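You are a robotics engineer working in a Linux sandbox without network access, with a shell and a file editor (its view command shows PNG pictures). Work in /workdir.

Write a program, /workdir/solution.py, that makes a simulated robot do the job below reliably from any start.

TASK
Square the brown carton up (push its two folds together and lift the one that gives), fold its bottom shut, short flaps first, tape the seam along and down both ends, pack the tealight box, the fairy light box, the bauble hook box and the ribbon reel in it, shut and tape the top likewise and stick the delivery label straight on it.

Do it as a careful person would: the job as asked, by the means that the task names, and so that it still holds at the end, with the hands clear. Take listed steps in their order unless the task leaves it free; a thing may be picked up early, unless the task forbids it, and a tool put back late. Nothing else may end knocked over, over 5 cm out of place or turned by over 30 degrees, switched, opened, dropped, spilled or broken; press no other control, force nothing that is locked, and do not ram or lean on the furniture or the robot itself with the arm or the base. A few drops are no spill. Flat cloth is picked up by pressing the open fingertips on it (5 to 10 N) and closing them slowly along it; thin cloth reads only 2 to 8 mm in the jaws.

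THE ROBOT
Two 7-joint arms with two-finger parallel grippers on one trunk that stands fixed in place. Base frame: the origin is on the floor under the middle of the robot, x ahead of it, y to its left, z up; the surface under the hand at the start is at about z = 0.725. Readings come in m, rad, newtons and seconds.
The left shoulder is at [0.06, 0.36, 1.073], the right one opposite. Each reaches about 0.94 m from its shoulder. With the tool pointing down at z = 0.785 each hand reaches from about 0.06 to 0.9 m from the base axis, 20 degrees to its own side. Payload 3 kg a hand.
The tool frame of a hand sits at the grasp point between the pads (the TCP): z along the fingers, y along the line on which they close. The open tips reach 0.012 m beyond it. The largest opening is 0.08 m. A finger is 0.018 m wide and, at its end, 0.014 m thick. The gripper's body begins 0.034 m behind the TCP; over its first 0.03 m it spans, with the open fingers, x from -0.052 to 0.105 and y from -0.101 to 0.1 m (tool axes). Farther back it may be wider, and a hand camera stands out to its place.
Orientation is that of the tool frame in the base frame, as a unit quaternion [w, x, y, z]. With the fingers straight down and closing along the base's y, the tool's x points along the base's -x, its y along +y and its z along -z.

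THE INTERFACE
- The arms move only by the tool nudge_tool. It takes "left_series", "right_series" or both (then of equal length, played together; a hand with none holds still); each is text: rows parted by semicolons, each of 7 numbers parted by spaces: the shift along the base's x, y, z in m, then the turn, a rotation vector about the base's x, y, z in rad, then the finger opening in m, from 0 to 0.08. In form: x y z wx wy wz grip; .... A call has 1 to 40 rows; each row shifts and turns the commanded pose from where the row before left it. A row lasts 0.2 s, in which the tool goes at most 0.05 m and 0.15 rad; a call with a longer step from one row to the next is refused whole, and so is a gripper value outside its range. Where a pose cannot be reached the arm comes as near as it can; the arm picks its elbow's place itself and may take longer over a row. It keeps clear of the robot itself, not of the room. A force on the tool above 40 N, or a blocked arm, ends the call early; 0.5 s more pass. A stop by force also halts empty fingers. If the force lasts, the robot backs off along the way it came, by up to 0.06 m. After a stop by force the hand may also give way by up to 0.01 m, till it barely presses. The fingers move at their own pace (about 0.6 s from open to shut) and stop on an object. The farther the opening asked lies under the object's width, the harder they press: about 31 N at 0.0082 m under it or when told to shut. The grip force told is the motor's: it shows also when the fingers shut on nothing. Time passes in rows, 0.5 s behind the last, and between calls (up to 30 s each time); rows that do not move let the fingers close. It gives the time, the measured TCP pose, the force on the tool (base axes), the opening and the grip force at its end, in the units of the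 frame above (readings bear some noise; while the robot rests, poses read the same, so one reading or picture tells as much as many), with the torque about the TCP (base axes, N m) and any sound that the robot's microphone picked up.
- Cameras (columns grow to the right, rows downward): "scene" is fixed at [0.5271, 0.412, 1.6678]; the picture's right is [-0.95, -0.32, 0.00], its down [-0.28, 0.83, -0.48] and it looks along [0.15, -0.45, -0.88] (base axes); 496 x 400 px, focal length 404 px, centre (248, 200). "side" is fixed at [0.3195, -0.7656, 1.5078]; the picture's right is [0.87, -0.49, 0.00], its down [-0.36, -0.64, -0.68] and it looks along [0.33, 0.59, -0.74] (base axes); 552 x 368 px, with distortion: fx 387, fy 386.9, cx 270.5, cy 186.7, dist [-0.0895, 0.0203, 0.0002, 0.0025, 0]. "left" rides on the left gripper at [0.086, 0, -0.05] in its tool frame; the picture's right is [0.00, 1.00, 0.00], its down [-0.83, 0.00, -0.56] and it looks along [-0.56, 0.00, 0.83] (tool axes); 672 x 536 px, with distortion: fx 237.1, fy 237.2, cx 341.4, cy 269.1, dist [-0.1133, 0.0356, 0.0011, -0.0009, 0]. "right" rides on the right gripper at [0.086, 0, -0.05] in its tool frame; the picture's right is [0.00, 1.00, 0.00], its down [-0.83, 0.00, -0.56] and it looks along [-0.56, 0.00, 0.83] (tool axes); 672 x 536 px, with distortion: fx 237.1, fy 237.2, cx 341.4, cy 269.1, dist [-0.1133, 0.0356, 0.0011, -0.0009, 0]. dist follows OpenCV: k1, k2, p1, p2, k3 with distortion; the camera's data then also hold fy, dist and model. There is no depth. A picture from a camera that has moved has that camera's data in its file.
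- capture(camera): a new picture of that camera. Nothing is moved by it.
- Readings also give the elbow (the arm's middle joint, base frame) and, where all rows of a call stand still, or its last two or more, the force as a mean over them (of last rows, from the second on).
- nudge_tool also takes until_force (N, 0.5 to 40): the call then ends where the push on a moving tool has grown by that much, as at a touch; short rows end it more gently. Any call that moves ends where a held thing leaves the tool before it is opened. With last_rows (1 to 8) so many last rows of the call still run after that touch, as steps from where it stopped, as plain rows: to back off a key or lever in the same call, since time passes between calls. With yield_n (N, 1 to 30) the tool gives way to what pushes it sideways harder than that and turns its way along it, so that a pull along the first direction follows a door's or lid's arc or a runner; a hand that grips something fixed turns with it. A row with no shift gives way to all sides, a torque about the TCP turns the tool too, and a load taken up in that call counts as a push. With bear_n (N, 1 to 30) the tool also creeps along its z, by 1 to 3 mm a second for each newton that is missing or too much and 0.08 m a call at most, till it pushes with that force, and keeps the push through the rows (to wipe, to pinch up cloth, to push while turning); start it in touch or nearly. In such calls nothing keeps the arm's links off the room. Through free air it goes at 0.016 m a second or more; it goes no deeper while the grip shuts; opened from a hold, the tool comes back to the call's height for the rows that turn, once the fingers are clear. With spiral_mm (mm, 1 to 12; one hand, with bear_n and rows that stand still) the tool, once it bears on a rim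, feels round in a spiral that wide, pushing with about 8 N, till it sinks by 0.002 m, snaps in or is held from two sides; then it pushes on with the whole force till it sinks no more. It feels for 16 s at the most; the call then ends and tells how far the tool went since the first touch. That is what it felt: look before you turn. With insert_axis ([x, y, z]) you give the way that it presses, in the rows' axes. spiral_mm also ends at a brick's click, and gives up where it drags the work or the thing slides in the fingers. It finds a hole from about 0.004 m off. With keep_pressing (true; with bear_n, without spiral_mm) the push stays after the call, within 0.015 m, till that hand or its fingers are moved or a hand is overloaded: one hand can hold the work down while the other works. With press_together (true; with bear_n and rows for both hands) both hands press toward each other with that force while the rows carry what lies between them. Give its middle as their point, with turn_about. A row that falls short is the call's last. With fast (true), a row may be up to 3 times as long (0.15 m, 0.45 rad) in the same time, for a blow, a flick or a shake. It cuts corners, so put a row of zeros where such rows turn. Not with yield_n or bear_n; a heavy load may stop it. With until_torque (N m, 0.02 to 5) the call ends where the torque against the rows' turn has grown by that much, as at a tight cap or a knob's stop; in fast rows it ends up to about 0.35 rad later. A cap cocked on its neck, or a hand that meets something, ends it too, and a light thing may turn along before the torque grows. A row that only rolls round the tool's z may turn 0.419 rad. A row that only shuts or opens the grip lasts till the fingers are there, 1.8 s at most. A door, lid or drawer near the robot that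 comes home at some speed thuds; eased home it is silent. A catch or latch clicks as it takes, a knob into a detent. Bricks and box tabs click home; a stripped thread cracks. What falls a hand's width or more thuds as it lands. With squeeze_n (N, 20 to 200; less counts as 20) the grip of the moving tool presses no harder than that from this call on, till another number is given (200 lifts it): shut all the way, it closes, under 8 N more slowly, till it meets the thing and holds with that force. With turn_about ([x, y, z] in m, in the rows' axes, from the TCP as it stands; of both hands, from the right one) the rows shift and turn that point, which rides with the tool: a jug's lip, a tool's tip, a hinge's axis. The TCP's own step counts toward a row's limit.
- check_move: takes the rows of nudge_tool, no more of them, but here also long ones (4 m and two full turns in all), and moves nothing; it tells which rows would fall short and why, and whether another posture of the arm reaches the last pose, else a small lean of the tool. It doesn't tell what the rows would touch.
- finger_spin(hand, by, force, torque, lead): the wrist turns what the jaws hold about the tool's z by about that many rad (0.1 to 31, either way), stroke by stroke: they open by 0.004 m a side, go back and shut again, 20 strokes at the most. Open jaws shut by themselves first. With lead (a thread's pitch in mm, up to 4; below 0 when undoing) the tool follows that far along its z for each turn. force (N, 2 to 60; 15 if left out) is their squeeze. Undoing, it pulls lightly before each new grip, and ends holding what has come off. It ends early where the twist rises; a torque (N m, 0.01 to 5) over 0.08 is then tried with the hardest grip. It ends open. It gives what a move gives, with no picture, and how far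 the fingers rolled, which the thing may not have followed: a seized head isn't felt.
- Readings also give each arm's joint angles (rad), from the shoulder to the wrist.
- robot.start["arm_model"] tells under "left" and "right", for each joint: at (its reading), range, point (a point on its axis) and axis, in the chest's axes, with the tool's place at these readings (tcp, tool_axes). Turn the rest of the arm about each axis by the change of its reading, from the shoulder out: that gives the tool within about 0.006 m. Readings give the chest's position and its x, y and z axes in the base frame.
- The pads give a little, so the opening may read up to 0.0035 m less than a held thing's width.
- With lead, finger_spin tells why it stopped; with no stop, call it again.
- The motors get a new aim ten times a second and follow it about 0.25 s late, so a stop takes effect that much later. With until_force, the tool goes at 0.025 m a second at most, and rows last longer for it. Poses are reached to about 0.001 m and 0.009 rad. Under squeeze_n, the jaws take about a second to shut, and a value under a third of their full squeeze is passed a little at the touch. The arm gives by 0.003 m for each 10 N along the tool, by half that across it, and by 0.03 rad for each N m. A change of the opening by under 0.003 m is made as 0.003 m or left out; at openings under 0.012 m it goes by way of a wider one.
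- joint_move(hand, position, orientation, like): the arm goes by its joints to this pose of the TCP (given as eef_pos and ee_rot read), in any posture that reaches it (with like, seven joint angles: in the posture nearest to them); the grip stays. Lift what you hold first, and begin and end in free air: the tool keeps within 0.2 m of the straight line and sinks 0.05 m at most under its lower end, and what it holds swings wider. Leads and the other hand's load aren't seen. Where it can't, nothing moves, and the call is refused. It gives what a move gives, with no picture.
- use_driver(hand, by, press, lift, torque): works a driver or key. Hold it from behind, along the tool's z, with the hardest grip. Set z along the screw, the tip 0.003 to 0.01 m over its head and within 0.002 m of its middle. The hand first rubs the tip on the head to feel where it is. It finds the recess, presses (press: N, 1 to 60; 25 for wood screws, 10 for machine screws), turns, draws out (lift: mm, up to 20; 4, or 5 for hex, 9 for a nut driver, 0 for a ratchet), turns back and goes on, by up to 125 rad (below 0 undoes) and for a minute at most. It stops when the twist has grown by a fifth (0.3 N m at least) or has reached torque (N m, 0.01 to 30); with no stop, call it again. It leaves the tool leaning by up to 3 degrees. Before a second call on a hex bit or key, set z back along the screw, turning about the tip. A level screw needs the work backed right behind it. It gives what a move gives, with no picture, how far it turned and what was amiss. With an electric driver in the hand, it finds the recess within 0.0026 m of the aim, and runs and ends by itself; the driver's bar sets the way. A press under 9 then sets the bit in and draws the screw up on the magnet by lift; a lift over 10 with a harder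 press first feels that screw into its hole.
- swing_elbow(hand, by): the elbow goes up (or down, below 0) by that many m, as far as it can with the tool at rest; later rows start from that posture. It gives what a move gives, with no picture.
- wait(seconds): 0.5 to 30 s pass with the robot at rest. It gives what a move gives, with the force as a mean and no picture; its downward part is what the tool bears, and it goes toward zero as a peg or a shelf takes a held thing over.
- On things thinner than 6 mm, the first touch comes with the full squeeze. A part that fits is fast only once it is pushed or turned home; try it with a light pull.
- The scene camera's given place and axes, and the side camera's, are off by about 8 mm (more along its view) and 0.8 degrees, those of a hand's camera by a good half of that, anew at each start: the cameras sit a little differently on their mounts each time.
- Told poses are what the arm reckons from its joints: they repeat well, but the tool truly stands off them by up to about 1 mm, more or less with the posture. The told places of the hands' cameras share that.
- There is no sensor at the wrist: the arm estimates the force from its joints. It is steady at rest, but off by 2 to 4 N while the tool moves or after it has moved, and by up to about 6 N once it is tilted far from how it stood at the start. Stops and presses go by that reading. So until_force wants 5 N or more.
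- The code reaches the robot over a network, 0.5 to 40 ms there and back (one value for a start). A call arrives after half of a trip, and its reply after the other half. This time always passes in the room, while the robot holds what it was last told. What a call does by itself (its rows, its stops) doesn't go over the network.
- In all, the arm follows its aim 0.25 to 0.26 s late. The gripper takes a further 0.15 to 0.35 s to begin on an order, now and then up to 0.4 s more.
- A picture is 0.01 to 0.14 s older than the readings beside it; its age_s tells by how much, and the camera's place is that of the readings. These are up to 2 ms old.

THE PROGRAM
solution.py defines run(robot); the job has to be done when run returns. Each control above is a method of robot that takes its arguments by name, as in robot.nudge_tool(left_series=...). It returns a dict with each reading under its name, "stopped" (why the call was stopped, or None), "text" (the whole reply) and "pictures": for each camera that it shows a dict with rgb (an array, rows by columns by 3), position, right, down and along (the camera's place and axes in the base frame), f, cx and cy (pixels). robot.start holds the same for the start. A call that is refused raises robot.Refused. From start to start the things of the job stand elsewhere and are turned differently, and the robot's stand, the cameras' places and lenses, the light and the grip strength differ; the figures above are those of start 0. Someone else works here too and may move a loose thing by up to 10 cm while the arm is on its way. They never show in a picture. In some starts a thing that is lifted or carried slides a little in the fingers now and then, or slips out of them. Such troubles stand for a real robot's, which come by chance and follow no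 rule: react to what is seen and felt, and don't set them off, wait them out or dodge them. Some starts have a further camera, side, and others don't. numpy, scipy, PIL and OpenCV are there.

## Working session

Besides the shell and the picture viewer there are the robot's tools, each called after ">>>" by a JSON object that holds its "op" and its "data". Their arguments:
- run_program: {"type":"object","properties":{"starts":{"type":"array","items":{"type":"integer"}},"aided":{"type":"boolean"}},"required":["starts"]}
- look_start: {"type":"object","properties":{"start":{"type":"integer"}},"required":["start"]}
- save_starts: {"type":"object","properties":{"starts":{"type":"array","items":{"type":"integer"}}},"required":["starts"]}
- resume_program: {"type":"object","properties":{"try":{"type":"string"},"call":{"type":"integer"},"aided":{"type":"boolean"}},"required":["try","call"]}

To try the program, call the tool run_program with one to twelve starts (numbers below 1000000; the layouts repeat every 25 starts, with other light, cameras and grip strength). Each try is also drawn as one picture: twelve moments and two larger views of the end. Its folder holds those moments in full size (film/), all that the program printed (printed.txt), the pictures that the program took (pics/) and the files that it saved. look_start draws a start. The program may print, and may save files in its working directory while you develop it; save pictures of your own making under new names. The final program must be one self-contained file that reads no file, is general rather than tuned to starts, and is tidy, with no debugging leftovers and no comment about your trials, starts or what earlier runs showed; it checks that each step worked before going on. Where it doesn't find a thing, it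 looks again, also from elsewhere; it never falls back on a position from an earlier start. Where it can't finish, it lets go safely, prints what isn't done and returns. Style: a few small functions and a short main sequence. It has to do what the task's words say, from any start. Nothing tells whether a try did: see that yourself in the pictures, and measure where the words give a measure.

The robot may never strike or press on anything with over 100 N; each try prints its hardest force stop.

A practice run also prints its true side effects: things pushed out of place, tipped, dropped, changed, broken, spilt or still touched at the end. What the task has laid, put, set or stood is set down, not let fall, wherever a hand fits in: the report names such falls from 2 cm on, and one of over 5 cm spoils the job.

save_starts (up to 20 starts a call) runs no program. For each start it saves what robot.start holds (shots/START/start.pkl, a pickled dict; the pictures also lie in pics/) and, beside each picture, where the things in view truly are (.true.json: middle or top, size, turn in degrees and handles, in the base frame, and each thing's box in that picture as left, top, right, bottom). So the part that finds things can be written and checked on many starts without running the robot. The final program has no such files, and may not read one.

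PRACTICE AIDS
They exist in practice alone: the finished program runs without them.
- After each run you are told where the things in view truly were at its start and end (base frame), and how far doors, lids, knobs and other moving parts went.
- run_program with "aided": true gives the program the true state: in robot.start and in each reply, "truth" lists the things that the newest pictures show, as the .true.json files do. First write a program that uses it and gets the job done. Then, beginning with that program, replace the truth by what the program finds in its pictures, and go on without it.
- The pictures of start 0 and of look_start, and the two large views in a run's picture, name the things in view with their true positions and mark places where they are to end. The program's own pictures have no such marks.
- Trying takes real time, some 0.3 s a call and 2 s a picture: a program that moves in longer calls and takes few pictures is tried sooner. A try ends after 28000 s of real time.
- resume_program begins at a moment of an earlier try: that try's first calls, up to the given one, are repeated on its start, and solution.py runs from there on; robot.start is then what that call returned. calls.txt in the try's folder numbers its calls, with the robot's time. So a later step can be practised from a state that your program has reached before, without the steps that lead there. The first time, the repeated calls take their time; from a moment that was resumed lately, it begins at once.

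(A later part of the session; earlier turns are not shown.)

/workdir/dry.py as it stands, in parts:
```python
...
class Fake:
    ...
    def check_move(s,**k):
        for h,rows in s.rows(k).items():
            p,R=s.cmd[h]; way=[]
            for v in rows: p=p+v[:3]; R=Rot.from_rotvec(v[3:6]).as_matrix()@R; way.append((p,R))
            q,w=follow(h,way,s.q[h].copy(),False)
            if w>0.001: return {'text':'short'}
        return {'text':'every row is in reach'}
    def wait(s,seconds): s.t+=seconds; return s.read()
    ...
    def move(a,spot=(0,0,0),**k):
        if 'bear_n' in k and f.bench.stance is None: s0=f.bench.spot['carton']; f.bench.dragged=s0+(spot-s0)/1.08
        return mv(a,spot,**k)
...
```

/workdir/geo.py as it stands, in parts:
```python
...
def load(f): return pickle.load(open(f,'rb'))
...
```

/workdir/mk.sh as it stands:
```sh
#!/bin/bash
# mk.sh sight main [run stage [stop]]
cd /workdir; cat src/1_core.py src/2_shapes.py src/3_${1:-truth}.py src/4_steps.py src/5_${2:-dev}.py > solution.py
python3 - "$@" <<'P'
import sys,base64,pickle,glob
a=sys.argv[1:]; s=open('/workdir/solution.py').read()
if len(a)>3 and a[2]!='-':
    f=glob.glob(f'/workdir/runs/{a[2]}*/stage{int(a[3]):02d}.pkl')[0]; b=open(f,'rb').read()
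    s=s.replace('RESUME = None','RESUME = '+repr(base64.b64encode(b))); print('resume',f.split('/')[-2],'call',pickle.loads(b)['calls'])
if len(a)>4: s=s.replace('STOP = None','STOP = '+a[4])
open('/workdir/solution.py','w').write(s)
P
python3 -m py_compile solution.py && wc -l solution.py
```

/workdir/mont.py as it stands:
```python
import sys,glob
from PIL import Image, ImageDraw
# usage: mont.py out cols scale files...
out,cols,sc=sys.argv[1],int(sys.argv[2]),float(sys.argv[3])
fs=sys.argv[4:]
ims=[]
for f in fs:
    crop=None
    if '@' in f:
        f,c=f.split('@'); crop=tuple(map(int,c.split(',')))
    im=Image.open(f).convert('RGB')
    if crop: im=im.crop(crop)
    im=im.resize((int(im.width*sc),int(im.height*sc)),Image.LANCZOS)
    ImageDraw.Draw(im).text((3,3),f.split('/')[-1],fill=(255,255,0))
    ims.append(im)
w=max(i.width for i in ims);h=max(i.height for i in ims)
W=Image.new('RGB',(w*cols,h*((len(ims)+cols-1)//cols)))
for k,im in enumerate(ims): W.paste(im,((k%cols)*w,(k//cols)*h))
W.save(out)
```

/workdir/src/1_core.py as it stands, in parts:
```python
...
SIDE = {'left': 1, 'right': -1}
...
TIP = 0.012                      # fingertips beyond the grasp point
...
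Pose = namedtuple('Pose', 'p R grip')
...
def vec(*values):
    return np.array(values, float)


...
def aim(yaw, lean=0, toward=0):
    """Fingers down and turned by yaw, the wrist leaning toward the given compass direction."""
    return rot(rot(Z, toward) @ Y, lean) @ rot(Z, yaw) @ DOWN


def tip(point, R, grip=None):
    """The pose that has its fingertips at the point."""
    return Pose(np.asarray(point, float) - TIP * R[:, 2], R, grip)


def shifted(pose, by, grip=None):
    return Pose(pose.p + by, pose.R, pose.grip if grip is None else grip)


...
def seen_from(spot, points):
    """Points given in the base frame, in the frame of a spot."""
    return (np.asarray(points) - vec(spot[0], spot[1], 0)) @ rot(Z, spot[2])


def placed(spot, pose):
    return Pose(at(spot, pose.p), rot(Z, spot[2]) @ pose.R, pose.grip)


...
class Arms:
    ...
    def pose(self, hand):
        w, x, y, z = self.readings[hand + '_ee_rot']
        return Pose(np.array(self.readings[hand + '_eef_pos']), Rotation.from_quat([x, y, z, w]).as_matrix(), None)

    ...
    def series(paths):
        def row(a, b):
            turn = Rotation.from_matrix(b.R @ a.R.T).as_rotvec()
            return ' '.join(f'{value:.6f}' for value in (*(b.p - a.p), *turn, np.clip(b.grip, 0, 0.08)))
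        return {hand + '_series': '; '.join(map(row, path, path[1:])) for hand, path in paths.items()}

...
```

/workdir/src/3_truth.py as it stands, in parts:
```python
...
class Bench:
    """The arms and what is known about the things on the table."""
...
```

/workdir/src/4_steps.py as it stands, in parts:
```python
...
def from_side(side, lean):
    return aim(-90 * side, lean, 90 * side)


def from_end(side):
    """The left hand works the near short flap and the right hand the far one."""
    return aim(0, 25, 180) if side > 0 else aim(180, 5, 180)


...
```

```bash
cd /workdir && cat src/5_dev.py src/5_x.py; cat dry.py
```

```text
import base64, pickle, traceback
RESUME = None
STOP = None
class Counting:
    def __init__(s, robot): s.robot, s.n, s.start, s.Refused = robot, 0, robot.start, robot.Refused
    def __getattr__(s, k):
        def f(**a):
            s.n += 1; return getattr(s.robot, k)(**a)
        return f

def run(robot):
    np.set_printoptions(suppress=True, linewidth=200)
    robot = Counting(robot); first = 0
    if RESUME and 'left_eef_pos' not in robot.start: robot.start = robot.wait(seconds=0.5)
    bench = Bench(robot)
    if RESUME:
        st = pickle.loads(base64.b64decode(RESUME)); first = st.pop('index'); robot.n += st.pop('calls')
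        bench.arms.goal = {h: Pose(*g) for h, g in st.pop('goal').items()}; bench.__dict__.update(st)
    def survey(bench): bench.survey()
    def ready(bench): inspect_carton(bench); park(bench, 'right')
    def done(bench): park(bench, 'left', 'right')
    plan = [(survey,), (make_room,), *[(bring_near, n) for n in GOODS], (open_up,), (roll_over,), (spread_long_flaps,), (shut_flaps, -15), (tape,),
            (roll_over,), (roll_over,), (spread_long_flaps,), (spread_short_flaps,), (ready,), *[(pack, n) for n in GOODS], (shut_flaps, -58), (tape,), (peel_label,), (stick_label,), (done,)]
    for k, (f, *a) in list(enumerate(plan))[first:STOP]:
        st = {n: v for n, v in bench.__dict__.items() if n not in ('robot', 'arms', 'T')}
        pickle.dump(dict(st, index=k, calls=robot.n, goal={h: tuple(g) for h, g in bench.arms.goal.items()}), open(f'stage{k:02d}.pkl', 'wb'))
        print(f'== {k} {f.__name__} {a or ""} call {robot.n} t={bench.arms.readings["time"]}')
        try: f(bench, *a)
        except Trouble as e:
            print('TROUBLE', str(e)[:300], [f'{t.name}:{t.lineno}' for t in traceback.extract_tb(e.__traceback__)]); bench.truth(SIDE, 'trouble'); return
import base64, pickle
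RESUME = None
def run(robot):
    np.set_printoptions(suppress=True, linewidth=200)
    if 'left_eef_pos' not in robot.start: robot.start = robot.wait(seconds=0.5)
    bench = Bench(robot); arms = bench.arms
    st = pickle.loads(base64.b64decode(RESUME))
    arms.goal = {h: Pose(*g) for h, g in st.pop('goal').items()}; bench.__dict__.update(st)
    spot = bench.spot['carton']
    def P(s, d, ll, rl): return tip((-s * d, 0, 1.0), aim(0, ll, 180) if s > 0 else aim(180, rl, 180), 0)
    for ll, rl in ((25, 5), (25, 0), (35, 0), (45, 5)):
        arms.travel(spot, left=P(1, 0.12, ll, rl), right=P(-1, 0.12, ll, rl))
        ds = np.arange(0.11, 0.015, -0.01)
        paths = arms.paths({h: [placed(spot, P(s, d, ll, rl)) for d in ds] for h, s in SIDE.items()}, 0.011, 8)
        print(ll, rl, robot.check_move(**arms.series(paths))['text'])
        try: arms.move(spot, **{h: [P(s, d, ll, rl) for d in ds] for h, s in SIDE.items()}, step=0.011)
        except Trouble as e: print(e)
        print(seen_from(spot, arms.pose('left').p).round(3), seen_from(spot, arms.pose('right').p).round(3), arms.force('left'), arms.force('right'), arms.readings['left_elbow'], arms.readings['right_elbow'])
"""dry.py start... : plays solution.py kinematically with the true start layout"""
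import sys, json, glob, pickle, os, numpy as np, importlib.util, traceback
from kin import *
sp=importlib.util.spec_from_file_location('sol','/workdir/solution.py'); m=importlib.util.module_from_spec(sp); sp.loader.exec_module(m)
def segd(a,b,c,d):
    t=np.linspace(0,1,7)[:,None]; P=a+t*(b-a); Q=c+t*(d-c)
    return np.linalg.norm(P[:,None]-Q[None],axis=2).min()
HP=None
def hand_pts():
    global HP
    if HP is None: HP=m.cloud([m.block(*zip(lo,hi)) for lo,hi in m.HAND],0.02)
    return HP
def where():
    return '/'.join(f'{f.name}:{f.lineno}' for f in traceback.extract_stack() if f.filename.endswith('solution.py') and f.name not in('move','shift','stage','run','grip','travel'))
class Fake:
    Refused=Exception
    def __init__(s,n):
        S=pickle.load(open(f'/workdir/shots/{n}/start.pkl','rb'))
        s.q={h:np.array(S[h+'_joint angles']) for h in ARM}; s.cmd={h:ARM[h].fk(s.q[h]) for h in ARM}; s.g={h:0.08 for h in ARM}; s.n=0; s.t=0; s.start=s.read(); s.bench=None; s.width=None
    def read(s,text=''):
        o={'stopped':None,'text':text,'truth':[], 'time':round(s.t)}
        for h in ARM:
            p,R=s.cmd[h]; x,y,z,w=Rot.from_matrix(R).as_quat()
            o.update({h+'_eef_pos':list(p),h+'_ee_rot':[w,x,y,z],h+'_ft_force':[0,8*m.SIDE[h],0],h+'_moment':[0,0,0],h+'_width':s.g[h],h+'_finger_force':0,h+'_joint angles':list(s.q[h])})
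        return o
    def rows(s,k): return {h:[np.array(r.split(),float) for r in k[h+'_series'].split(';')] for h in ARM if h+'_series' in k}
    def nudge_tool(s,**k):
        s.n+=1; rows=s.rows(k); worst={}; near=(9,); low=(9,); hit=(9,)
        n=len(next(iter(rows.values()))); s.t+=n*.2+.5
        assert n<=40
        b=s.bench; others={nm:m.at(sp,m.cloud(b.shape(nm),0.02)) for nm,sp in b.spot.items() if nm!='carton'} if b else {}
        for i in range(n):
            for h in rows:
                v=rows[h][i]; assert np.linalg.norm(v[:3])<=.05 and np.linalg.norm(v[3:6])<=.15,(v,where())
                p,R=s.cmd[h]; p=p+v[:3]*(0.4 if 'until_force' in k else 1); R=Rot.from_rotvec(v[3:6]).as_matrix()@R; s.cmd[h]=(p,R); s.g[h]=v[6]
                s.q[h],e=ARM[h].ik(p,R,s.q[h])
                if e>worst.get(h,(0.001,))[0]: worst[h]=(e,p.round(3),s.q[h].round(2))
            if i%3==0 or i==n-1:
                J={h:ARM[h].fk(s.q[h],True)[2] for h in ARM}
                W={h:hand_pts()@s.cmd[h][1].T+s.cmd[h][0] for h in ARM}
                d=m.gap((W['left']-s.cmd['right'][0])@s.cmd['right'][1],m.HAND)
                L={h:[J[h][3],J[h][5],J[h][6],s.cmd[h][0]-0.13*s.cmd[h][1][:,2]] for h in ARM}
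                d2=min(segd(a,b_,c,e_) for a,b_ in zip(L['left'],L['left'][1:]) for c,e_ in zip(L['right'],L['right'][1:]))-0.13
                near=min(near,(round(min(d,d2),3),round(d,3),round(d2,3)))
                for h in rows:
                    low=min(low,(round(W[h][:,2].min()-.725,3),h))
                    for nm,P in others.items(): hit=min(hit,(round(m.gap((P-s.cmd[h][0])@s.cmd[h][1],m.HAND),3),h,nm))
        for h,w in worst.items(): print(f'!! {where()} {h} short {w[0]:.3f} at',*w[1:])
        if near[0]<0.03: print('!! arms near',near,where())
        if low[0]<0.012: print('!! low',low,where())
        if hit[0]<0.008: print('!! hit',hit,where())
        return s.read()
    def check_move(s,**k):
        for h,rows in s.rows(k).items():
            p,R=s.cmd[h]; way=[]
            for v in rows: p=p+v[:3]; R=Rot.from_rotvec(v[3:6]).as_matrix()@R; way.append((p,R))
            q,w=follow(h,way,s.q[h].copy(),False)
            if w>0.001: return {'text':'short'}
        return {'text':'every row is in reach'}
    def wait(s,seconds): s.t+=seconds; return s.read()
def layout(n):
    T={}
    for f in glob.glob(f'/workdir/shots/{n}/pics/*.true.json'):
        for t in json.load(open(f))['things']: T[t['name']]=t
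    return T
os.makedirs('/tmp/fk',exist_ok=True); os.chdir('/tmp/fk')
def go(n,quiet):
    f=Fake(n); T=layout(n); V=m.vec
    def survey(b):
        f.bench=b
        c=T['brown carton']; yaw=c['yaw']+90
        b.spot['carton']=V(*(np.array(c['centre'])+m.rot(Z,yaw)@V(0,-.075,0))[:2],yaw)
        for nm in m.GOODS: b.spot[nm]=V(*T[nm]['centre'][:2],T[nm]['yaw'])
        g=T.get('red tape gun',{'centre':[.74,c['centre'][1]-.36],'yaw':5}); b.spot['tape gun']=V(*g['centre'][:2],g['yaw'])
        l=T['delivery label']; b.spot['label']=V(*l['centre'][:2],l['yaw']+90)
    def look(b,name,*h,**k):
        if name=='carton' and b.stance is None and getattr(b,'dragged',None) is not None: b.spot[name]=b.dragged
        return b.spot[name]
    mv=m.Arms.move0=getattr(m.Arms,'move0',m.Arms.move)
    def move(a,spot=(0,0,0),**k):
        if 'bear_n' in k and f.bench.stance is None: s0=f.bench.spot['carton']; f.bench.dragged=s0+(spot-s0)/1.08
        return mv(a,spot,**k)
    m.Arms.move=move
    m.Bench.survey=survey; m.Bench.look=look; m.Bench.truth=lambda b,*a:{}; m.Bench.T={}
    pk=m.pick0=getattr(m,'pick0',m.pick)
    def pick(b,name,g):
        m.Arms.width=lambda a,h:g.width; pk(b,name,g)
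    m.pick=pick
    if quiet: m.print=lambda *a,**k: print(*a) if str(a[0]).startswith(('   bring','   drag')) else None
    try: m.run(f)
    except m.Trouble as e: print('TROUBLE',e)
    print('start',n,'done',f.n,'calls',round(f.t),'s')
if __name__=='__main__':
    for n in sys.argv[1:]: go(int(n),len(sys.argv)>2)
```

```bash
cd /workdir && cat > src/5_x.py <<'E'
import base64, pickle, re
RESUME = None
def run(robot):
    np.set_printoptions(suppress=True, linewidth=200)
    if 'left_eef_pos' not in robot.start: robot.start = robot.wait(seconds=0.5)
    bench = Bench(robot); arms = bench.arms
    st = pickle.loads(base64.b64decode(RESUME))
    arms.goal = {h: Pose(*g) for h, g in st.pop('goal').items()}; bench.__dict__.update(st)
    spot = bench.spot['carton']
    V = {'25/5': (aim(0,25,180), aim(180,5,180), 0, 0), '25/0': (aim(0,25,180), aim(180), 0, 0), '35/0': (aim(0,35,180), aim(180), 0, 0), '45/0': (aim(0,45,180), aim(180), 0, 0),
         '25/-8': (aim(0,25,180), aim(180,8,0), 0, 0),
         '30@135/0': (aim(0,30,135), aim(180), 0, 0), '25/15@-90': (aim(0,25,180), aim(180,15,-90), 0, 0), '30@135/15@-90': (aim(0,30,135), aim(180,15,-90), 0, 0),
         '25@110/20@-90': (aim(0,25,110), aim(180,20,-90), 0, 0),
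         '25@110/20@-90 y0': (aim(0,25,110), aim(0,20,-90), 0, 0),
         'y-45 30@135/y135 15@-60': (aim(-45,30,135), aim(135,15,-60), 0, 0),
         'side20 open': (from_side(1,20), from_side(-1,20), .047, .047), 'side28 open': (from_side(1,28), from_side(-1,28), .047, .047), 'side28 half': (from_side(1,28), from_side(-1,28), .047, .0)}
    for name, (RL, RR, ol, orr) in V.items():
        def P(s, d, z): return tip((-s * (d + (ol if s > 0 else orr)), 0, z), RL if s > 0 else RR, 0.08 if (ol if s > 0 else orr) else 0)
        ds = np.arange(0.12, 0.005, -0.01)
        paths = arms.paths({h: [placed(spot, P(s, .15, 1.03)), placed(spot, P(s, .17, .92))] + [placed(spot, P(s, d, .89)) for d in ds] for h, s in SIDE.items()}, 0.25, 30)
        n = len(paths['left']) - 1
        t = robot.check_move(**arms.series(paths))['text']
        print(name, '| rows', n, 'd=.12 is row', n - len(ds) + 1, '|', t[:420].replace('\n', ' '))
E
./mk.sh truth x 042 9
```

```text
resume 042_start18 call 69
901 solution.py
```

>>> {"op": "resume_program", "data": {"try": "042_start18", "call": 69, "aided": true}}

```text
start 18: the program ran to its end; ended at 126 s after 14 calls; force stops 0; side effects: none; picture: runs/044_start18/film.png
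truly, at the start (base frame, m): brown carton middle [0.701, -0.12, 0.727], turned -90.0 degrees; tealight box middle [0.569, 0.19, 0.743], turned 88.0 degrees; brown carton inside top [0.656, -0.12, 0.803], turned -90.0 degrees; fairy light box middle [0.695, 0.219, 0.745], turned -19.0 degrees; bauble hook box middle [0.781, 0.293, 0.737], turned -85.0 degrees; ribbon reel middle [0.818, 0.058, 0.74], turned 21.0 degrees; delivery label middle [0.801, -0.645, 0.8], turned -90.0 degrees; brown carton back bottom flap middle [0.612, -0.27, 0.736], turned to 0.0 degrees (shut 90.0, open 0.0); brown carton front bottom flap middle [0.612, -0.12, 0.727], turned to 0.0 degrees (shut 90.0, open 0.0); brown carton left bottom flap middle [0.616, -0.085, 0.733], turned to 0.0 degrees (shut 90.0, open 0.0); brown carton back wall middle [0.701, -0.27, 0.736], turned to 178.0 degrees (shut 90.0, open 0.0); brown carton left wall middle [0.701, -0.085, 0.733], turned to 2.0 degrees (shut 90.0, open 0.0); brown carton back top flap middle [0.79, -0.27, 0.736], turned to 0.0 degrees (shut 90.0, open 0.0); brown carton front top flap middle [0.79, -0.12, 0.727], turned to 0.0 degrees (shut 90.0, open 0.0); brown carton left top flap middle [0.786, -0.085, 0.733], turned to 0.0 degrees (shut 90.0, open 0.0)
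truly, at the end (base frame, m): brown carton middle [0.64, -0.065, 0.851], turned 174.0 degrees; tealight box middle [0.569, 0.19, 0.743], turned 88.0 degrees; brown carton inside top [0.633, -0.141, 0.896], turned 174.0 degrees; fairy light box middle [0.695, 0.219, 0.745], turned -19.0 degrees; bauble hook box middle [0.781, 0.293, 0.737], turned -85.0 degrees; ribbon reel middle [0.818, 0.058, 0.74], turned 21.0 degrees; delivery label middle [0.801, -0.645, 0.8], turned -90.0 degrees; brown carton front bottom flap middle [0.644, -0.033, 0.923], turned to -56.7 degrees (shut 90.0, open 0.0); brown carton back bottom flap middle [0.621, -0.249, 0.923], turned to -56.1 degrees (shut 90.0, open 0.0); brown carton left bottom flap middle [0.744, -0.153, 0.936], turned to 0.0 degrees (shut 90.0, open 0.0); brown carton right bottom flap middle [0.521, -0.13, 0.936], turned to 0.0 degrees (shut 90.0, open 0.0); brown carton back wall middle [0.625, -0.218, 0.851], turned to 90.2 degrees (shut 90.0, open 0.0); brown carton left wall middle [0.744, -0.153, 0.851], turned to 89.8 degrees (shut 90.0, open 0.0); brown carton right wall middle [0.521, -0.13, 0.851], turned to 89.8 degrees (shut 90.0, open 0.0); brown carton front top flap middle [0.64, -0.065, 0.763], turned to 0.3 degrees (shut 90.0, open 0.0); brown carton back top flap middle [0.625, -0.218, 0.763], turned to 0.2 degrees (shut 90.0, open 0.0)
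truly, parts that move: brown carton back bottom flap turns from 90 (shut) to 0 (open) degrees: 0 at the start, -56.1 to 0 on the way, -56.1 at the end; brown carton front bottom flap turns from 90 (shut) to 0 (open) degrees: 0 at the start, -56.7 to 0 on the way, -56.7 at the end; brown carton left bottom flap turns from 90 (shut) to 0 (open) degrees: 0 at the start, 0 to 0 on the way, 0 at the end; brown carton back wall turns from 90 (shut) to 0 (open) degrees: 178 at the start, 90.2 to 178 on the way, 90.2 at the end; brown carton left wall turns from 90 (shut) to 0 (open) degrees: 2 at the start, 2 to 89.8 on the way, 89.8 at the end; brown carton back top flap turns from 90 (shut) to 0 (open) degrees: 0 at the start, 0 to 0.2 on the way, 0.2 at the end; brown carton front top flap turns from 90 (shut) to 0 (open) degrees: 0 at the start, 0 to 0.3 on the way, 0.3 at the end; brown carton left top flap turns from 90 (shut) to 0 (open) degrees: 0 at the start, 0 to 0 on the way, 0 at the end
25/5 | rows 18 d=.12 is row 7 | every row is in reach
25/0 | rows 18 d=.12 is row 7 | every row is in reach
35/0 | rows 18 d=.12 is row 7 | every row is in reach
45/0 | rows 18 d=.12 is row 7 | every row is in reach
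25/-8 | rows 18 d=.12 is row 7 | every row is in reach
30@135/0 | rows 17 d=.12 is row 6 | every row is in reach
25/15@-90 | rows 18 d=.12 is row 7 | every row is in reach
30@135/15@-90 | rows 17 d=.12 is row 6 | every row is in reach
25@110/20@-90 | rows 17 d=.12 is row 6 | every row is in reach
25@110/20@-90 y0 | rows 17 d=.12 is row 6 | left hand would fall short: row 15, 16, 17 (row 15: the arm would meet the other arm; short by 0.01 m and 0.0 rad; another posture of the arm reaches the last pose)
y-45 30@135/y135 15@-60 | rows 16 d=.12 is row 5 | left hand would fall short: row 16 (row 16: the arm would meet the other arm; short by 0.009 m and 0.0 rad; another posture of the arm reaches the last pose)
side20 open | rows 14 d=.12 is row 3 | left hand would fall short: row 13, 14 (row 13: the arm would meet the other arm; short by 0.006 m and 0.0 rad; another posture of the arm reaches the last pose)
side28 open | rows 14 d=.12 is row 3 | every row is in reach
side28 half | rows 14 d=.12 is row 3 | every row is in reach
```

```bash
cd /workdir && cat runs/044*/printed.txt
```

```text
25/5 | rows 18 d=.12 is row 7 | every row is in reach
25/0 | rows 18 d=.12 is row 7 | every row is in reach
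35/0 | rows 18 d=.12 is row 7 | every row is in reach
45/0 | rows 18 d=.12 is row 7 | every row is in reach
25/-8 | rows 18 d=.12 is row 7 | every row is in reach
30@135/0 | rows 17 d=.12 is row 6 | every row is in reach
25/15@-90 | rows 18 d=.12 is row 7 | every row is in reach
30@135/15@-90 | rows 17 d=.12 is row 6 | every row is in reach
25@110/20@-90 | rows 17 d=.12 is row 6 | every row is in reach
25@110/20@-90 y0 | rows 17 d=.12 is row 6 | left hand would fall short: row 15, 16, 17 (row 15: the arm would meet the other arm; short by 0.01 m and 0.0 rad; another posture of the arm reaches the last pose)
y-45 30@135/y135 15@-60 | rows 16 d=.12 is row 5 | left hand would fall short: row 16 (row 16: the arm would meet the other arm; short by 0.009 m and 0.0 rad; another posture of the arm reaches the last pose)
side20 open | rows 14 d=.12 is row 3 | left hand would fall short: row 13, 14 (row 13: the arm would meet the other arm; short by 0.006 m and 0.0 rad; another posture of the arm reaches the last pose)
side28 open | rows 14 d=.12 is row 3 | every row is in reach
side28 half | rows 14 d=.12 is row 3 | every row is in reach
```

```bash
cd /workdir && cat > src/5_x.py <<'E'
import base64, pickle, re
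RESUME = None
def run(robot):
    np.set_printoptions(suppress=True, linewidth=200)
    if 'left_eef_pos' not in robot.start: robot.start = robot.wait(seconds=0.5)
    bench = Bench(robot); arms = bench.arms
    st = pickle.loads(base64.b64decode(RESUME))
    arms.goal = {h: Pose(*g) for h, g in st.pop('goal').items()}; bench.__dict__.update(st)
    spot = bench.spot['carton']
    V = {'35/0': (aim(0,35,180), aim(180), 0, 0),
         '30@135/0': (aim(0,30,135), aim(180), 0, 0), '25/15@-90': (aim(0,25,180), aim(180,15,-90), 0, 0), '30@135/15@-90': (aim(0,30,135), aim(180,15,-90), 0, 0),
         '20@110/18@-90': (aim(0,20,110), aim(180,18,-90), 0, 0),
         'side20 open': (from_side(1,20), from_side(-1,20), .047, .047)}
    for name, (RL, RR, ol, orr) in V.items():
        def P(s, d, z=1.0): return tip((-s * (d + (ol if s > 0 else orr)), 0, z), RL if s > 0 else RR, 0.08 if (ol if s > 0 else orr) else 0)
        arms.move(spot, left=[shifted(P(1, .15), .05 * Y)], right=[shifted(P(-1, .13), -.05 * Y)])
        ds = np.arange(0.10, 0.035, -0.01)
        try: arms.move(spot, **{h: [P(s, d) for d in ds] for h, s in SIDE.items()}, step=0.025)
        except Trouble as e: print('  ', str(e)[:80])
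        print(name, [seen_from(spot, arms.pose(h).p + TIP * arms.pose(h).R[:, 2]).round(3) for h in SIDE], arms.readings['left_elbow'], arms.readings['right_elbow'])
        arms.move(**{h: [shifted(arms.goal[h], vec(-.06 * s, .03 * s, 0))] for h, s in SIDE.items()})
E
./mk.sh truth x 042 9
```

```text
resume 042_start18 call 69
899 solution.py
```

>>> {"op": "resume_program", "data": {"try": "042_start18", "call": 69, "aided": false}}

```text
start 18: the program ran to its end; ended at 162 s after 18 calls; force stops 0; side effects: none; picture: runs/045_start18/film.png
truly, at the start (base frame, m): brown carton middle [0.701, -0.12, 0.727], turned -90.0 degrees; tealight box middle [0.569, 0.19, 0.743], turned 88.0 degrees; brown carton inside top [0.656, -0.12, 0.803], turned -90.0 degrees; fairy light box middle [0.695, 0.219, 0.745], turned -19.0 degrees; bauble hook box middle [0.781, 0.293, 0.737], turned -85.0 degrees; ribbon reel middle [0.818, 0.058, 0.74], turned 21.0 degrees; delivery label middle [0.801, -0.645, 0.8], turned -90.0 degrees; brown carton back bottom flap middle [0.612, -0.27, 0.736], turned to 0.0 degrees (shut 90.0, open 0.0); brown carton front bottom flap middle [0.612, -0.12, 0.727], turned to 0.0 degrees (shut 90.0, open 0.0); brown carton left bottom flap middle [0.616, -0.085, 0.733], turned to 0.0 degrees (shut 90.0, open 0.0); brown carton back wall middle [0.701, -0.27, 0.736], turned to 178.0 degrees (shut 90.0, open 0.0); brown carton left wall middle [0.701, -0.085, 0.733], turned to 2.0 degrees (shut 90.0, open 0.0); brown carton back top flap middle [0.79, -0.27, 0.736], turned to 0.0 degrees (shut 90.0, open 0.0); brown carton front top flap middle [0.79, -0.12, 0.727], turned to 0.0 degrees (shut 90.0, open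 0.0); brown carton left top flap middle [0.786, -0.085, 0.733], turned to 0.0 degrees (shut 90.0, open 0.0)
truly, at the end (base frame, m): brown carton middle [0.64, -0.065, 0.851], turned 174.0 degrees; tealight box middle [0.569, 0.19, 0.743], turned 88.0 degrees; brown carton inside top [0.633, -0.141, 0.896], turned 174.0 degrees; fairy light box middle [0.695, 0.219, 0.745], turned -19.0 degrees; bauble hook box middle [0.781, 0.293, 0.737], turned -85.0 degrees; ribbon reel middle [0.818, 0.058, 0.74], turned 21.0 degrees; delivery label middle [0.801, -0.645, 0.8], turned -90.0 degrees; brown carton right bottom flap middle [0.521, -0.13, 0.936], turned to 0.0 degrees (shut 90.0, open 0.0); brown carton left bottom flap middle [0.744, -0.153, 0.936], turned to 0.0 degrees (shut 90.0, open 0.0); brown carton right wall middle [0.521, -0.13, 0.851], turned to 89.8 degrees (shut 90.0, open 0.0); brown carton left wall middle [0.744, -0.153, 0.851], turned to 89.8 degrees (shut 90.0, open 0.0); brown carton front bottom flap middle [0.644, -0.033, 0.923], turned to -56.7 degrees (shut 90.0, open 0.0); brown carton back bottom flap middle [0.621, -0.249, 0.923], turned to -56.1 degrees (shut 90.0, open 0.0); brown carton back wall middle [0.625, -0.218, 0.851], turned to 90.2 degrees (shut 90.0, open 0.0); brown carton right top flap middle [0.521, -0.13, 0.767], turned to 0.1 degrees (shut 90.0, open 0.0); brown carton left top flap middle [0.744, -0.153, 0.767], turned to 0.0 degrees (shut 90.0, open 0.0)
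truly, parts that move: brown carton back bottom flap turns from 90 (shut) to 0 (open) degrees: 0 at the start, -56.1 to 0 on the way, -56.1 at the end; brown carton front bottom flap turns from 90 (shut) to 0 (open) degrees: 0 at the start, -56.7 to 0 on the way, -56.7 at the end; brown carton left bottom flap turns from 90 (shut) to 0 (open) degrees: 0 at the start, 0 to 0 on the way, 0 at the end; brown carton back wall turns from 90 (shut) to 0 (open) degrees: 178 at the start, 90.2 to 178 on the way, 90.2 at the end; brown carton left wall turns from 90 (shut) to 0 (open) degrees: 2 at the start, 2 to 89.8 on the way, 89.8 at the end; brown carton back top flap turns from 90 (shut) to 0 (open) degrees: 0 at the start, 0 to 0.2 on the way, 0.2 at the end; brown carton front top flap turns from 90 (shut) to 0 (open) degrees: 0 at the start, 0 to 0.3 on the way, 0.3 at the end; brown carton left top flap turns from 90 (shut) to 0 (open) degrees: 0 at the start, 0 to 0 on the way, 0 at the end
35/0 [array([-0.04 , -0.001,  0.999]), array([ 0.04 , -0.004,  1.   ])] [0.231, 0.2389, 1.324] [0.3142, -0.465, 1.2492]
30@135/0 [array([-0.041, -0.   ,  0.999]), array([ 0.04 , -0.003,  1.   ])] [0.249, 0.2731, 1.3239] [0.3141, -0.4649, 1.2488]
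   left hand out of reach, approached as far as the arm can: row 9 (row 9: the arm 
25/15@-90 [array([-0.045, -0.   ,  1.   ]), array([ 0.041, -0.004,  1.   ])] [0.238, 0.2388, 1.3188] [0.304, -0.5139, 1.2273]
30@135/15@-90 [array([-0.04,  0.  ,  1.  ]), array([ 0.041, -0.001,  1.001])] [0.246, 0.2701, 1.3259] [0.305, -0.512, 1.227]
20@110/18@-90 [array([-0.041,  0.001,  1.   ]), array([ 0.041, -0.   ,  1.001])] [0.2673, 0.2719, 1.3099] [0.3041, -0.5191, 1.2209]
side20 open [array([-0.089,  0.002,  1.   ]), array([0.088, 0.   , 1.001])] [0.2779, 0.3091, 1.3112] [0.3111, -0.4731, 1.2488]
```

```bash
cd /workdir && sed -i 's/return aim(0, 25, 180) if side > 0 else aim(180, 5, 180)/return aim(0, 33, 180) if side > 0 else aim(180)/' src/4_steps.py && ./mk.sh truth dev 042 9 13
```

```text
resume 042_start18 call 69
908 solution.py
```

>>> {"op": "resume_program", "data": {"try": "042_start18", "call": 69, "aided": true}}

```text
start 18: the program ran to its end; ended at 336 s after 98 calls; force stops 1, the hardest at 47 N; side effects: order carton back top is still touched; picture: runs/046_start18/film.png
truly, at the start (base frame, m): brown carton middle [0.701, -0.12, 0.727], turned -90.0 degrees; tealight box middle [0.569, 0.19, 0.743], turned 88.0 degrees; brown carton inside top [0.656, -0.12, 0.803], turned -90.0 degrees; fairy light box middle [0.695, 0.219, 0.745], turned -19.0 degrees; bauble hook box middle [0.781, 0.293, 0.737], turned -85.0 degrees; ribbon reel middle [0.818, 0.058, 0.74], turned 21.0 degrees; delivery label middle [0.801, -0.645, 0.8], turned -90.0 degrees; brown carton back bottom flap middle [0.612, -0.27, 0.736], turned to 0.0 degrees (shut 90.0, open 0.0); brown carton front bottom flap middle [0.612, -0.12, 0.727],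 turned to 0.0 degrees (shut 90.0, open 0.0); brown carton left bottom flap middle [0.616, -0.085, 0.733], turned to 0.0 degrees (shut 90.0, open 0.0); brown carton back wall middle [0.701, -0.27, 0.736], turned to 178.0 degrees (shut 90.0, open 0.0); brown carton left wall middle [0.701, -0.085, 0.733], turned to 2.0 degrees (shut 90.0, open 0.0); brown carton back top flap middle [0.79, -0.27, 0.736], turned to 0.0 degrees (shut 90.0, open 0.0); brown carton front top flap middle [0.79, -0.12, 0.727], turned to 0.0 degrees (shut 90.0, open 0.0); brown carton left top flap middle [0.786, -0.085, 0.733], turned to 0.0 degrees (shut 90.0, open 0.0)
truly, at the end (base frame, m): brown carton middle [0.672, -0.079, 0.785], turned -16.0 degrees; tealight box middle [0.569, 0.19, 0.743], turned 88.0 degrees; brown carton inside top [0.652, -0.151, 0.736], turned -16.0 degrees; fairy light box middle [0.695, 0.219, 0.745], turned -19.0 degrees; bauble hook box middle [0.781, 0.293, 0.737], turned -85.0 degrees; delivery label middle [0.801, -0.645, 0.8], turned -90.0 degrees; brown carton front top flap middle [0.671, -0.084, 0.873], turned to 1.0 degrees (shut 90.0, open 0.0); brown carton back top flap middle [0.632, -0.224, 0.865], turned to 12.7 degrees (shut 90.0, open 0.0); brown carton right top flap middle [0.758, -0.187, 0.866], turned to 0.4 degrees (shut 90.0, open 0.0); brown carton back wall middle [0.631, -0.227, 0.777], turned to 90.2 degrees (shut 90.0, open 0.0); brown carton right wall middle [0.759, -0.184, 0.781], turned to 89.8 degrees (shut 90.0, open 0.0); brown carton left top flap middle [0.543, -0.128, 0.866], turned to 0.1 degrees (shut 90.0, open 0.0); brown carton front bottom flap middle [0.663, -0.114, 0.732], turned to 90.2 degrees (shut 90.0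, open 0.0); brown carton back bottom flap middle [0.642, -0.188, 0.729], turned to 90.1 degrees (shut 90.0, open 0.0); brown carton right bottom flap middle [0.723, -0.171, 0.734], turned to 89.9 degrees (shut 90.0, open 0.0); brown carton left wall middle [0.544, -0.124, 0.781], turned to 89.8 degrees (shut 90.0, open 0.0)
truly, parts that move: brown carton back bottom flap turns from 90 (shut) to 0 (open) degrees: 0 at the start, -56.1 to 90.3 on the way, 90.1 at the end; brown carton front bottom flap turns from 90 (shut) to 0 (open) degrees: 0 at the start, -56.7 to 90.3 on the way, 90.2 at the end; brown carton left bottom flap turns from 90 (shut) to 0 (open) degrees: 0 at the start, 0 to 103.8 on the way, 89.9 at the end; brown carton back wall turns from 90 (shut) to 0 (open) degrees: 178 at the start, 90.1 to 178 on the way, 90.2 at the end; brown carton left wall turns from 90 (shut) to 0 (open) degrees: 2 at the start, 2 to 89.9 on the way, 89.8 at the end; brown carton back top flap turns from 90 (shut) to 0 (open) degrees: 0 at the start, 0 to 22.8 on the way, 12.7 at the end; brown carton front top flap turns from 90 (shut) to 0 (open) degrees: 0 at the start, 0 to 6.3 on the way, 1 at the end; brown carton left top flap turns from 90 (shut) to 0 (open) degrees: 0 at the start, 0 to 0.1 on the way, 0.1 at the end
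== 9 shut_flaps [-15] call 69 t=125.3
   carton 1 [ 0.6325 -0.1415  0.851 ] -6.0 theta 89.8 tilt 90 bb=-56 fb=-57
   swept [1.2 0.8 2.7] [-3.5  1.   4.9]
   carton 1 [ 0.633 -0.142  0.851] -6.0 theta 89.8 tilt 90 bb=-56 fb=-57 lb=62 rb=62
   carton 1 [ 0.633 -0.142  0.851] -6.0 theta 89.8 tilt 90 bb=-56 fb=-57 lb=62 rb=62
   hold [ 0.  -0.9  3.7]
   A down [-0.4 -0.3  7.9]
   carton 1 [ 0.6325 -0.1385  0.851 ] -6.0 theta 88.8 tilt 90 bb=47 bt=2 fb=48 ft=2 lb=88 rb=88
== 10 tape  call 100 t=193.7
   gun 0.0218 [-0.4 -0.4 -3.8] [-0.09, 0.26, 0.0]
   carton 1 [ 0.6325 -0.1385  0.851 ] -6.0 theta 88.8 tilt 90 bb=47 fb=48 lb=88 rb=88
   pressed [ 0.3 -0.5 15.3]
   roll (0.11850000000000001, -0.05, 10) [ 3.2 -0.5 -4.7] -0.72 0.0218 
   roll (0.11850000000000001, 0, 10) [ 2.8 -0.9 -5.1] -0.59 0.0218 heard: rip, rip
   roll (0.0985, 0.007, -5) [ 5.7 -0.2  1.6] -0.97 0.0224 heard: rip
   roll (0.07350000000000001, 0.007, -15) [-0.4 -0.2  9.1] -0.36 0.0237 
   roll (-0.10550000000000001, 0.008, -20) [ 0.8 -0.2  4. ] -0.28 0.0237 heard: rip, rip, rip, rip
   steady [-0.9  3.5  7.7]
   roll (-0.11850000000000001, -0.004, -50) [-7.   0.  -3.7] 1.31 0.0218 heard: rip, rip
   roll (-0.11850000000000001, -0.05, -50) [-5.9  0.7 -3.9] 1.13 0.0218 heard: rip
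   roll (-0.1225, -0.05, -30) [-11.1  -0.1   2.4] 1.04 0.0218 heard: snap
   roll (-0.1635, -0.05, -30) [-0.1  0.4 -4.6] 0.29 0.0218 
   carton 1 [ 0.636  -0.1385  0.851 ] -4.0 theta 89.8 tilt 90 bb=90 fb=90 ft=2 lb=90 rb=90
== 11 roll_over  call 141 t=290.2
   carton 1 [ 0.636  -0.1385  0.851 ] -4.0 theta 89.8 tilt 90 bb=90 fb=90 ft=2 lb=90 rb=90
   clasp [3.6 4.3 1.4] [-2.6 -5.5 -0.1]
   turned [4.1 3.8 0.3] [-0.7 -5.7 -0.4]
   carton 2 [ 0.6335 -0.139   0.8385] -7.9 theta 89.8 tilt 90 bb=90 fb=90 ft=1 lb=90 rb=90
== 12 roll_over  call 156 t=320.9
   carton 2 [ 0.6335 -0.139   0.8385] -7.9 theta 89.8 tilt 90 bb=90 fb=90 ft=1 rb=90
   clasp [4.6 5.5 0.7] [-2.3 -6.5  0.9]
TROUBLE stopped in row 23 (right hand): the force on the tool passed its limit at 47 N (the readings are from after the stop); the commanded pose is now the measured one ['run:906', 'roll_over:510', 'move:168']
```

View /workdir/runs/046_start18/film.png

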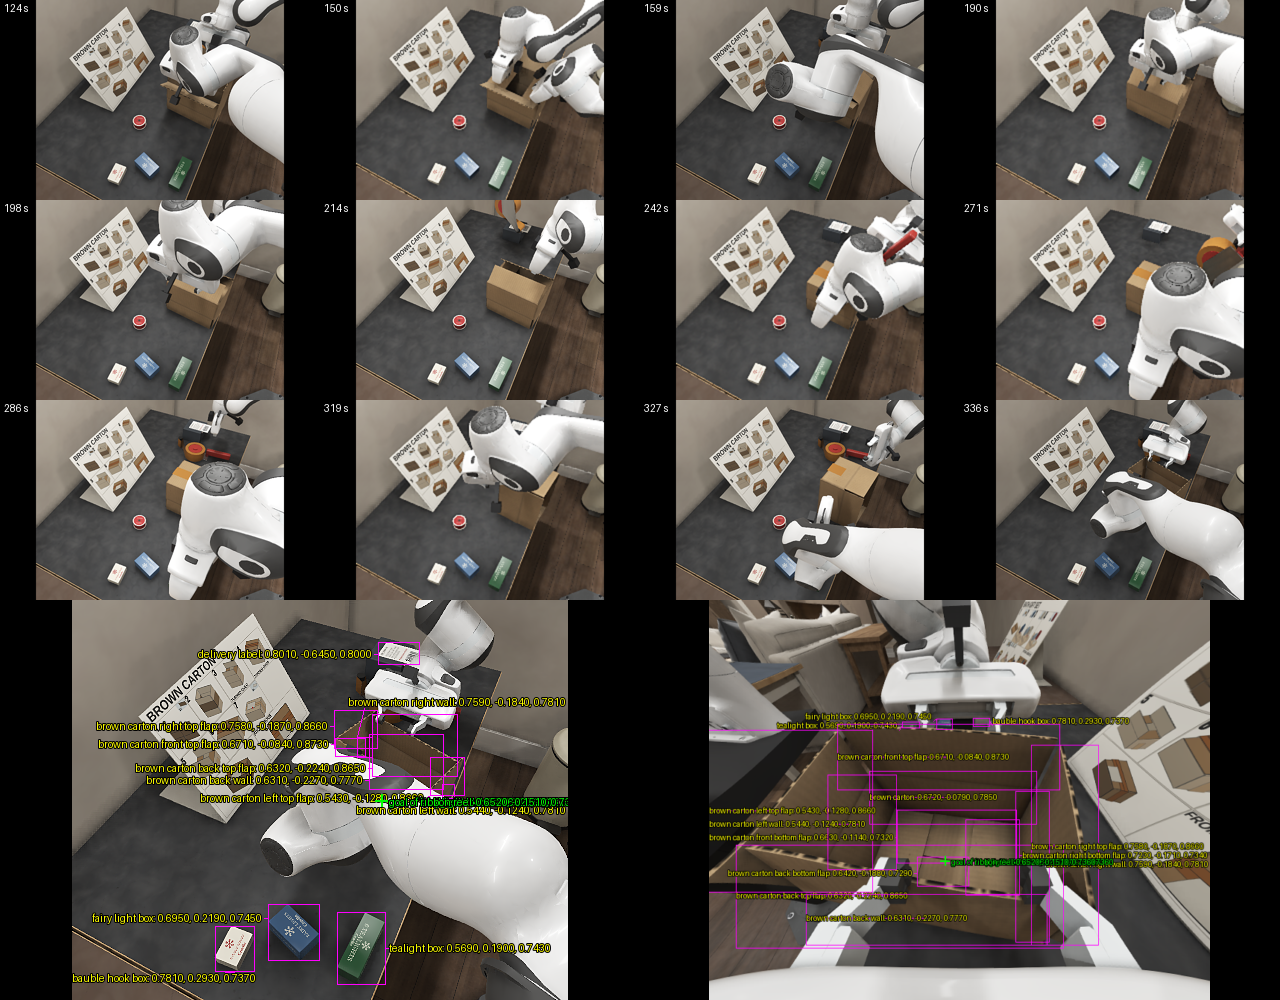

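```bash
cd /workdir && ls runs/046_start18 runs/046_start18/film; cat lk.py; tail -12 runs/046_start18/calls.txt | cut -c1-260
```

```text
runs/046_start18:
calls.txt
film
film.png
look011_carton.pkl
look012_carton.pkl
look013_carton.pkl
look014_carton.pkl
look015_tape_gun.pkl
look016_carton.pkl
look017_tape_gun.pkl
look018_carton.pkl
look019_carton.pkl
look020_carton.pkl
look021_carton.pkl
look022_trouble.pkl
pics
printed.txt
solution.py
stage09.pkl
stage10.pkl
stage11.pkl
stage12.pkl

runs/046_start18/film:
00_124s.png
01_150s.png
02_159s.png
03_190s.png
04_198s.png
05_214s.png
06_242s.png
07_271s.png
08_286s.png
09_319s.png
10_327s.png
11_336s.png
"""lk.py out cols scale run:idx[:cam][@crop]... montage of look pickles"""
import sys,glob,pickle,cv2,os,subprocess
fs=[]
for a in sys.argv[4:]:
    crop=''
    if '@' in a: a,crop=a.split('@'); crop='@'+crop
    r,i,*c=a.split(':'); L=sorted(glob.glob(f'runs/{r}*/look*.pkl')); f=L[int(i)] if i.startswith('-') else [x for x in L if f'look{int(i):03d}' in x][0]
    d=pickle.load(open(f,'rb'))
    for cam in c or d['pics']:
        o=f'/tmp/{os.path.basename(f)[4:-4]}_{cam}.png'; cv2.imwrite(o,d['pics'][cam]['rgb'][...,::-1]); fs.append(o+crop)
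subprocess.run(['python3','mont.py',*sys.argv[1:4],*fs])
156 321.0 s capture
157 327.2 s nudge_tool
158 327.2 s capture
159 327.2 s capture
160 327.3 s capture
161 328.2 s nudge_tool
162 329.9 s nudge_tool
163 331.3 s nudge_tool
164 336.3 s nudge_tool
165 336.4 s capture
166 336.4 s capture
167 336.4 s capture
```

```bash
cd /workdir && python3 - <<'E'
import pickle,numpy as np
np.set_printoptions(suppress=True,precision=3)
d=pickle.load(open('runs/046_start18/look022_trouble.pkl','rb'))
for k,v in d['readings'].items(): print(k,v)
for h,g in d['goal'].items(): print(h,g[0],'\n',g[1])
for n in ('red tape gun','delivery label'): 
    for f in ('look017_tape_gun','look021_carton','look022_trouble'):
        t=pickle.load(open(f'runs/046_start18/{f}.pkl','rb'))['truth'].get(n); print(n,f,t and (t['centre'],t['yaw'],t['tilt']))
E
python3 lk.py /tmp/m.png 3 0.8 046:21 046:22
```

```text
left_eef_pos [0.6921, -0.0579, 0.8947]
left_ee_rot [-0.435, -0.541, 0.601, -0.395]
left_ft_force [3.4, -0.9, -1.1]
left_moment [-0.09, 0.15, -0.39]
left_width 0.0598
left_finger_force 0.0
left_joint angles [0.15, 0.881, 0.316, 1.484, 1.321, 1.007, 0.88]
left_elbow [0.3469, 0.291, 1.214]
right_eef_pos [0.6768, -0.2314, 0.9104]
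right_ee_rot [-0.403, 0.605, 0.53, 0.436]
right_ft_force [-2.2, 0.8, 4.9]
right_moment [-0.47, 0.25, -0.04]
right_width 0.0601
right_finger_force 0.4
right_joint angles [-0.223, 0.592, 0.168, 1.901, 1.34, 1.248, 0.721]
right_elbow [0.301, -0.3999, 1.2899]
left [ 0.692 -0.058  0.895] 
 [[-0.035 -0.995 -0.096]
 [-0.307  0.102 -0.946]
 [ 0.951 -0.004 -0.309]]
right [ 0.677 -0.231  0.91 ] 
 [[ 0.057  0.993  0.1  ]
 [ 0.29  -0.113  0.95 ]
 [ 0.955 -0.025 -0.295]]
red tape gun look017_tape_gun ([0.728, -0.485, 0.754], 5.0, 0)
red tape gun look021_carton None
red tape gun look022_trouble None
delivery label look017_tape_gun ([0.801, -0.645, 0.8], -90.0, 0)
delivery label look021_carton ([0.801, -0.645, 0.8], -90.0, 0)
delivery label look022_trouble ([0.801, -0.645, 0.8], -90.0, 0)
```

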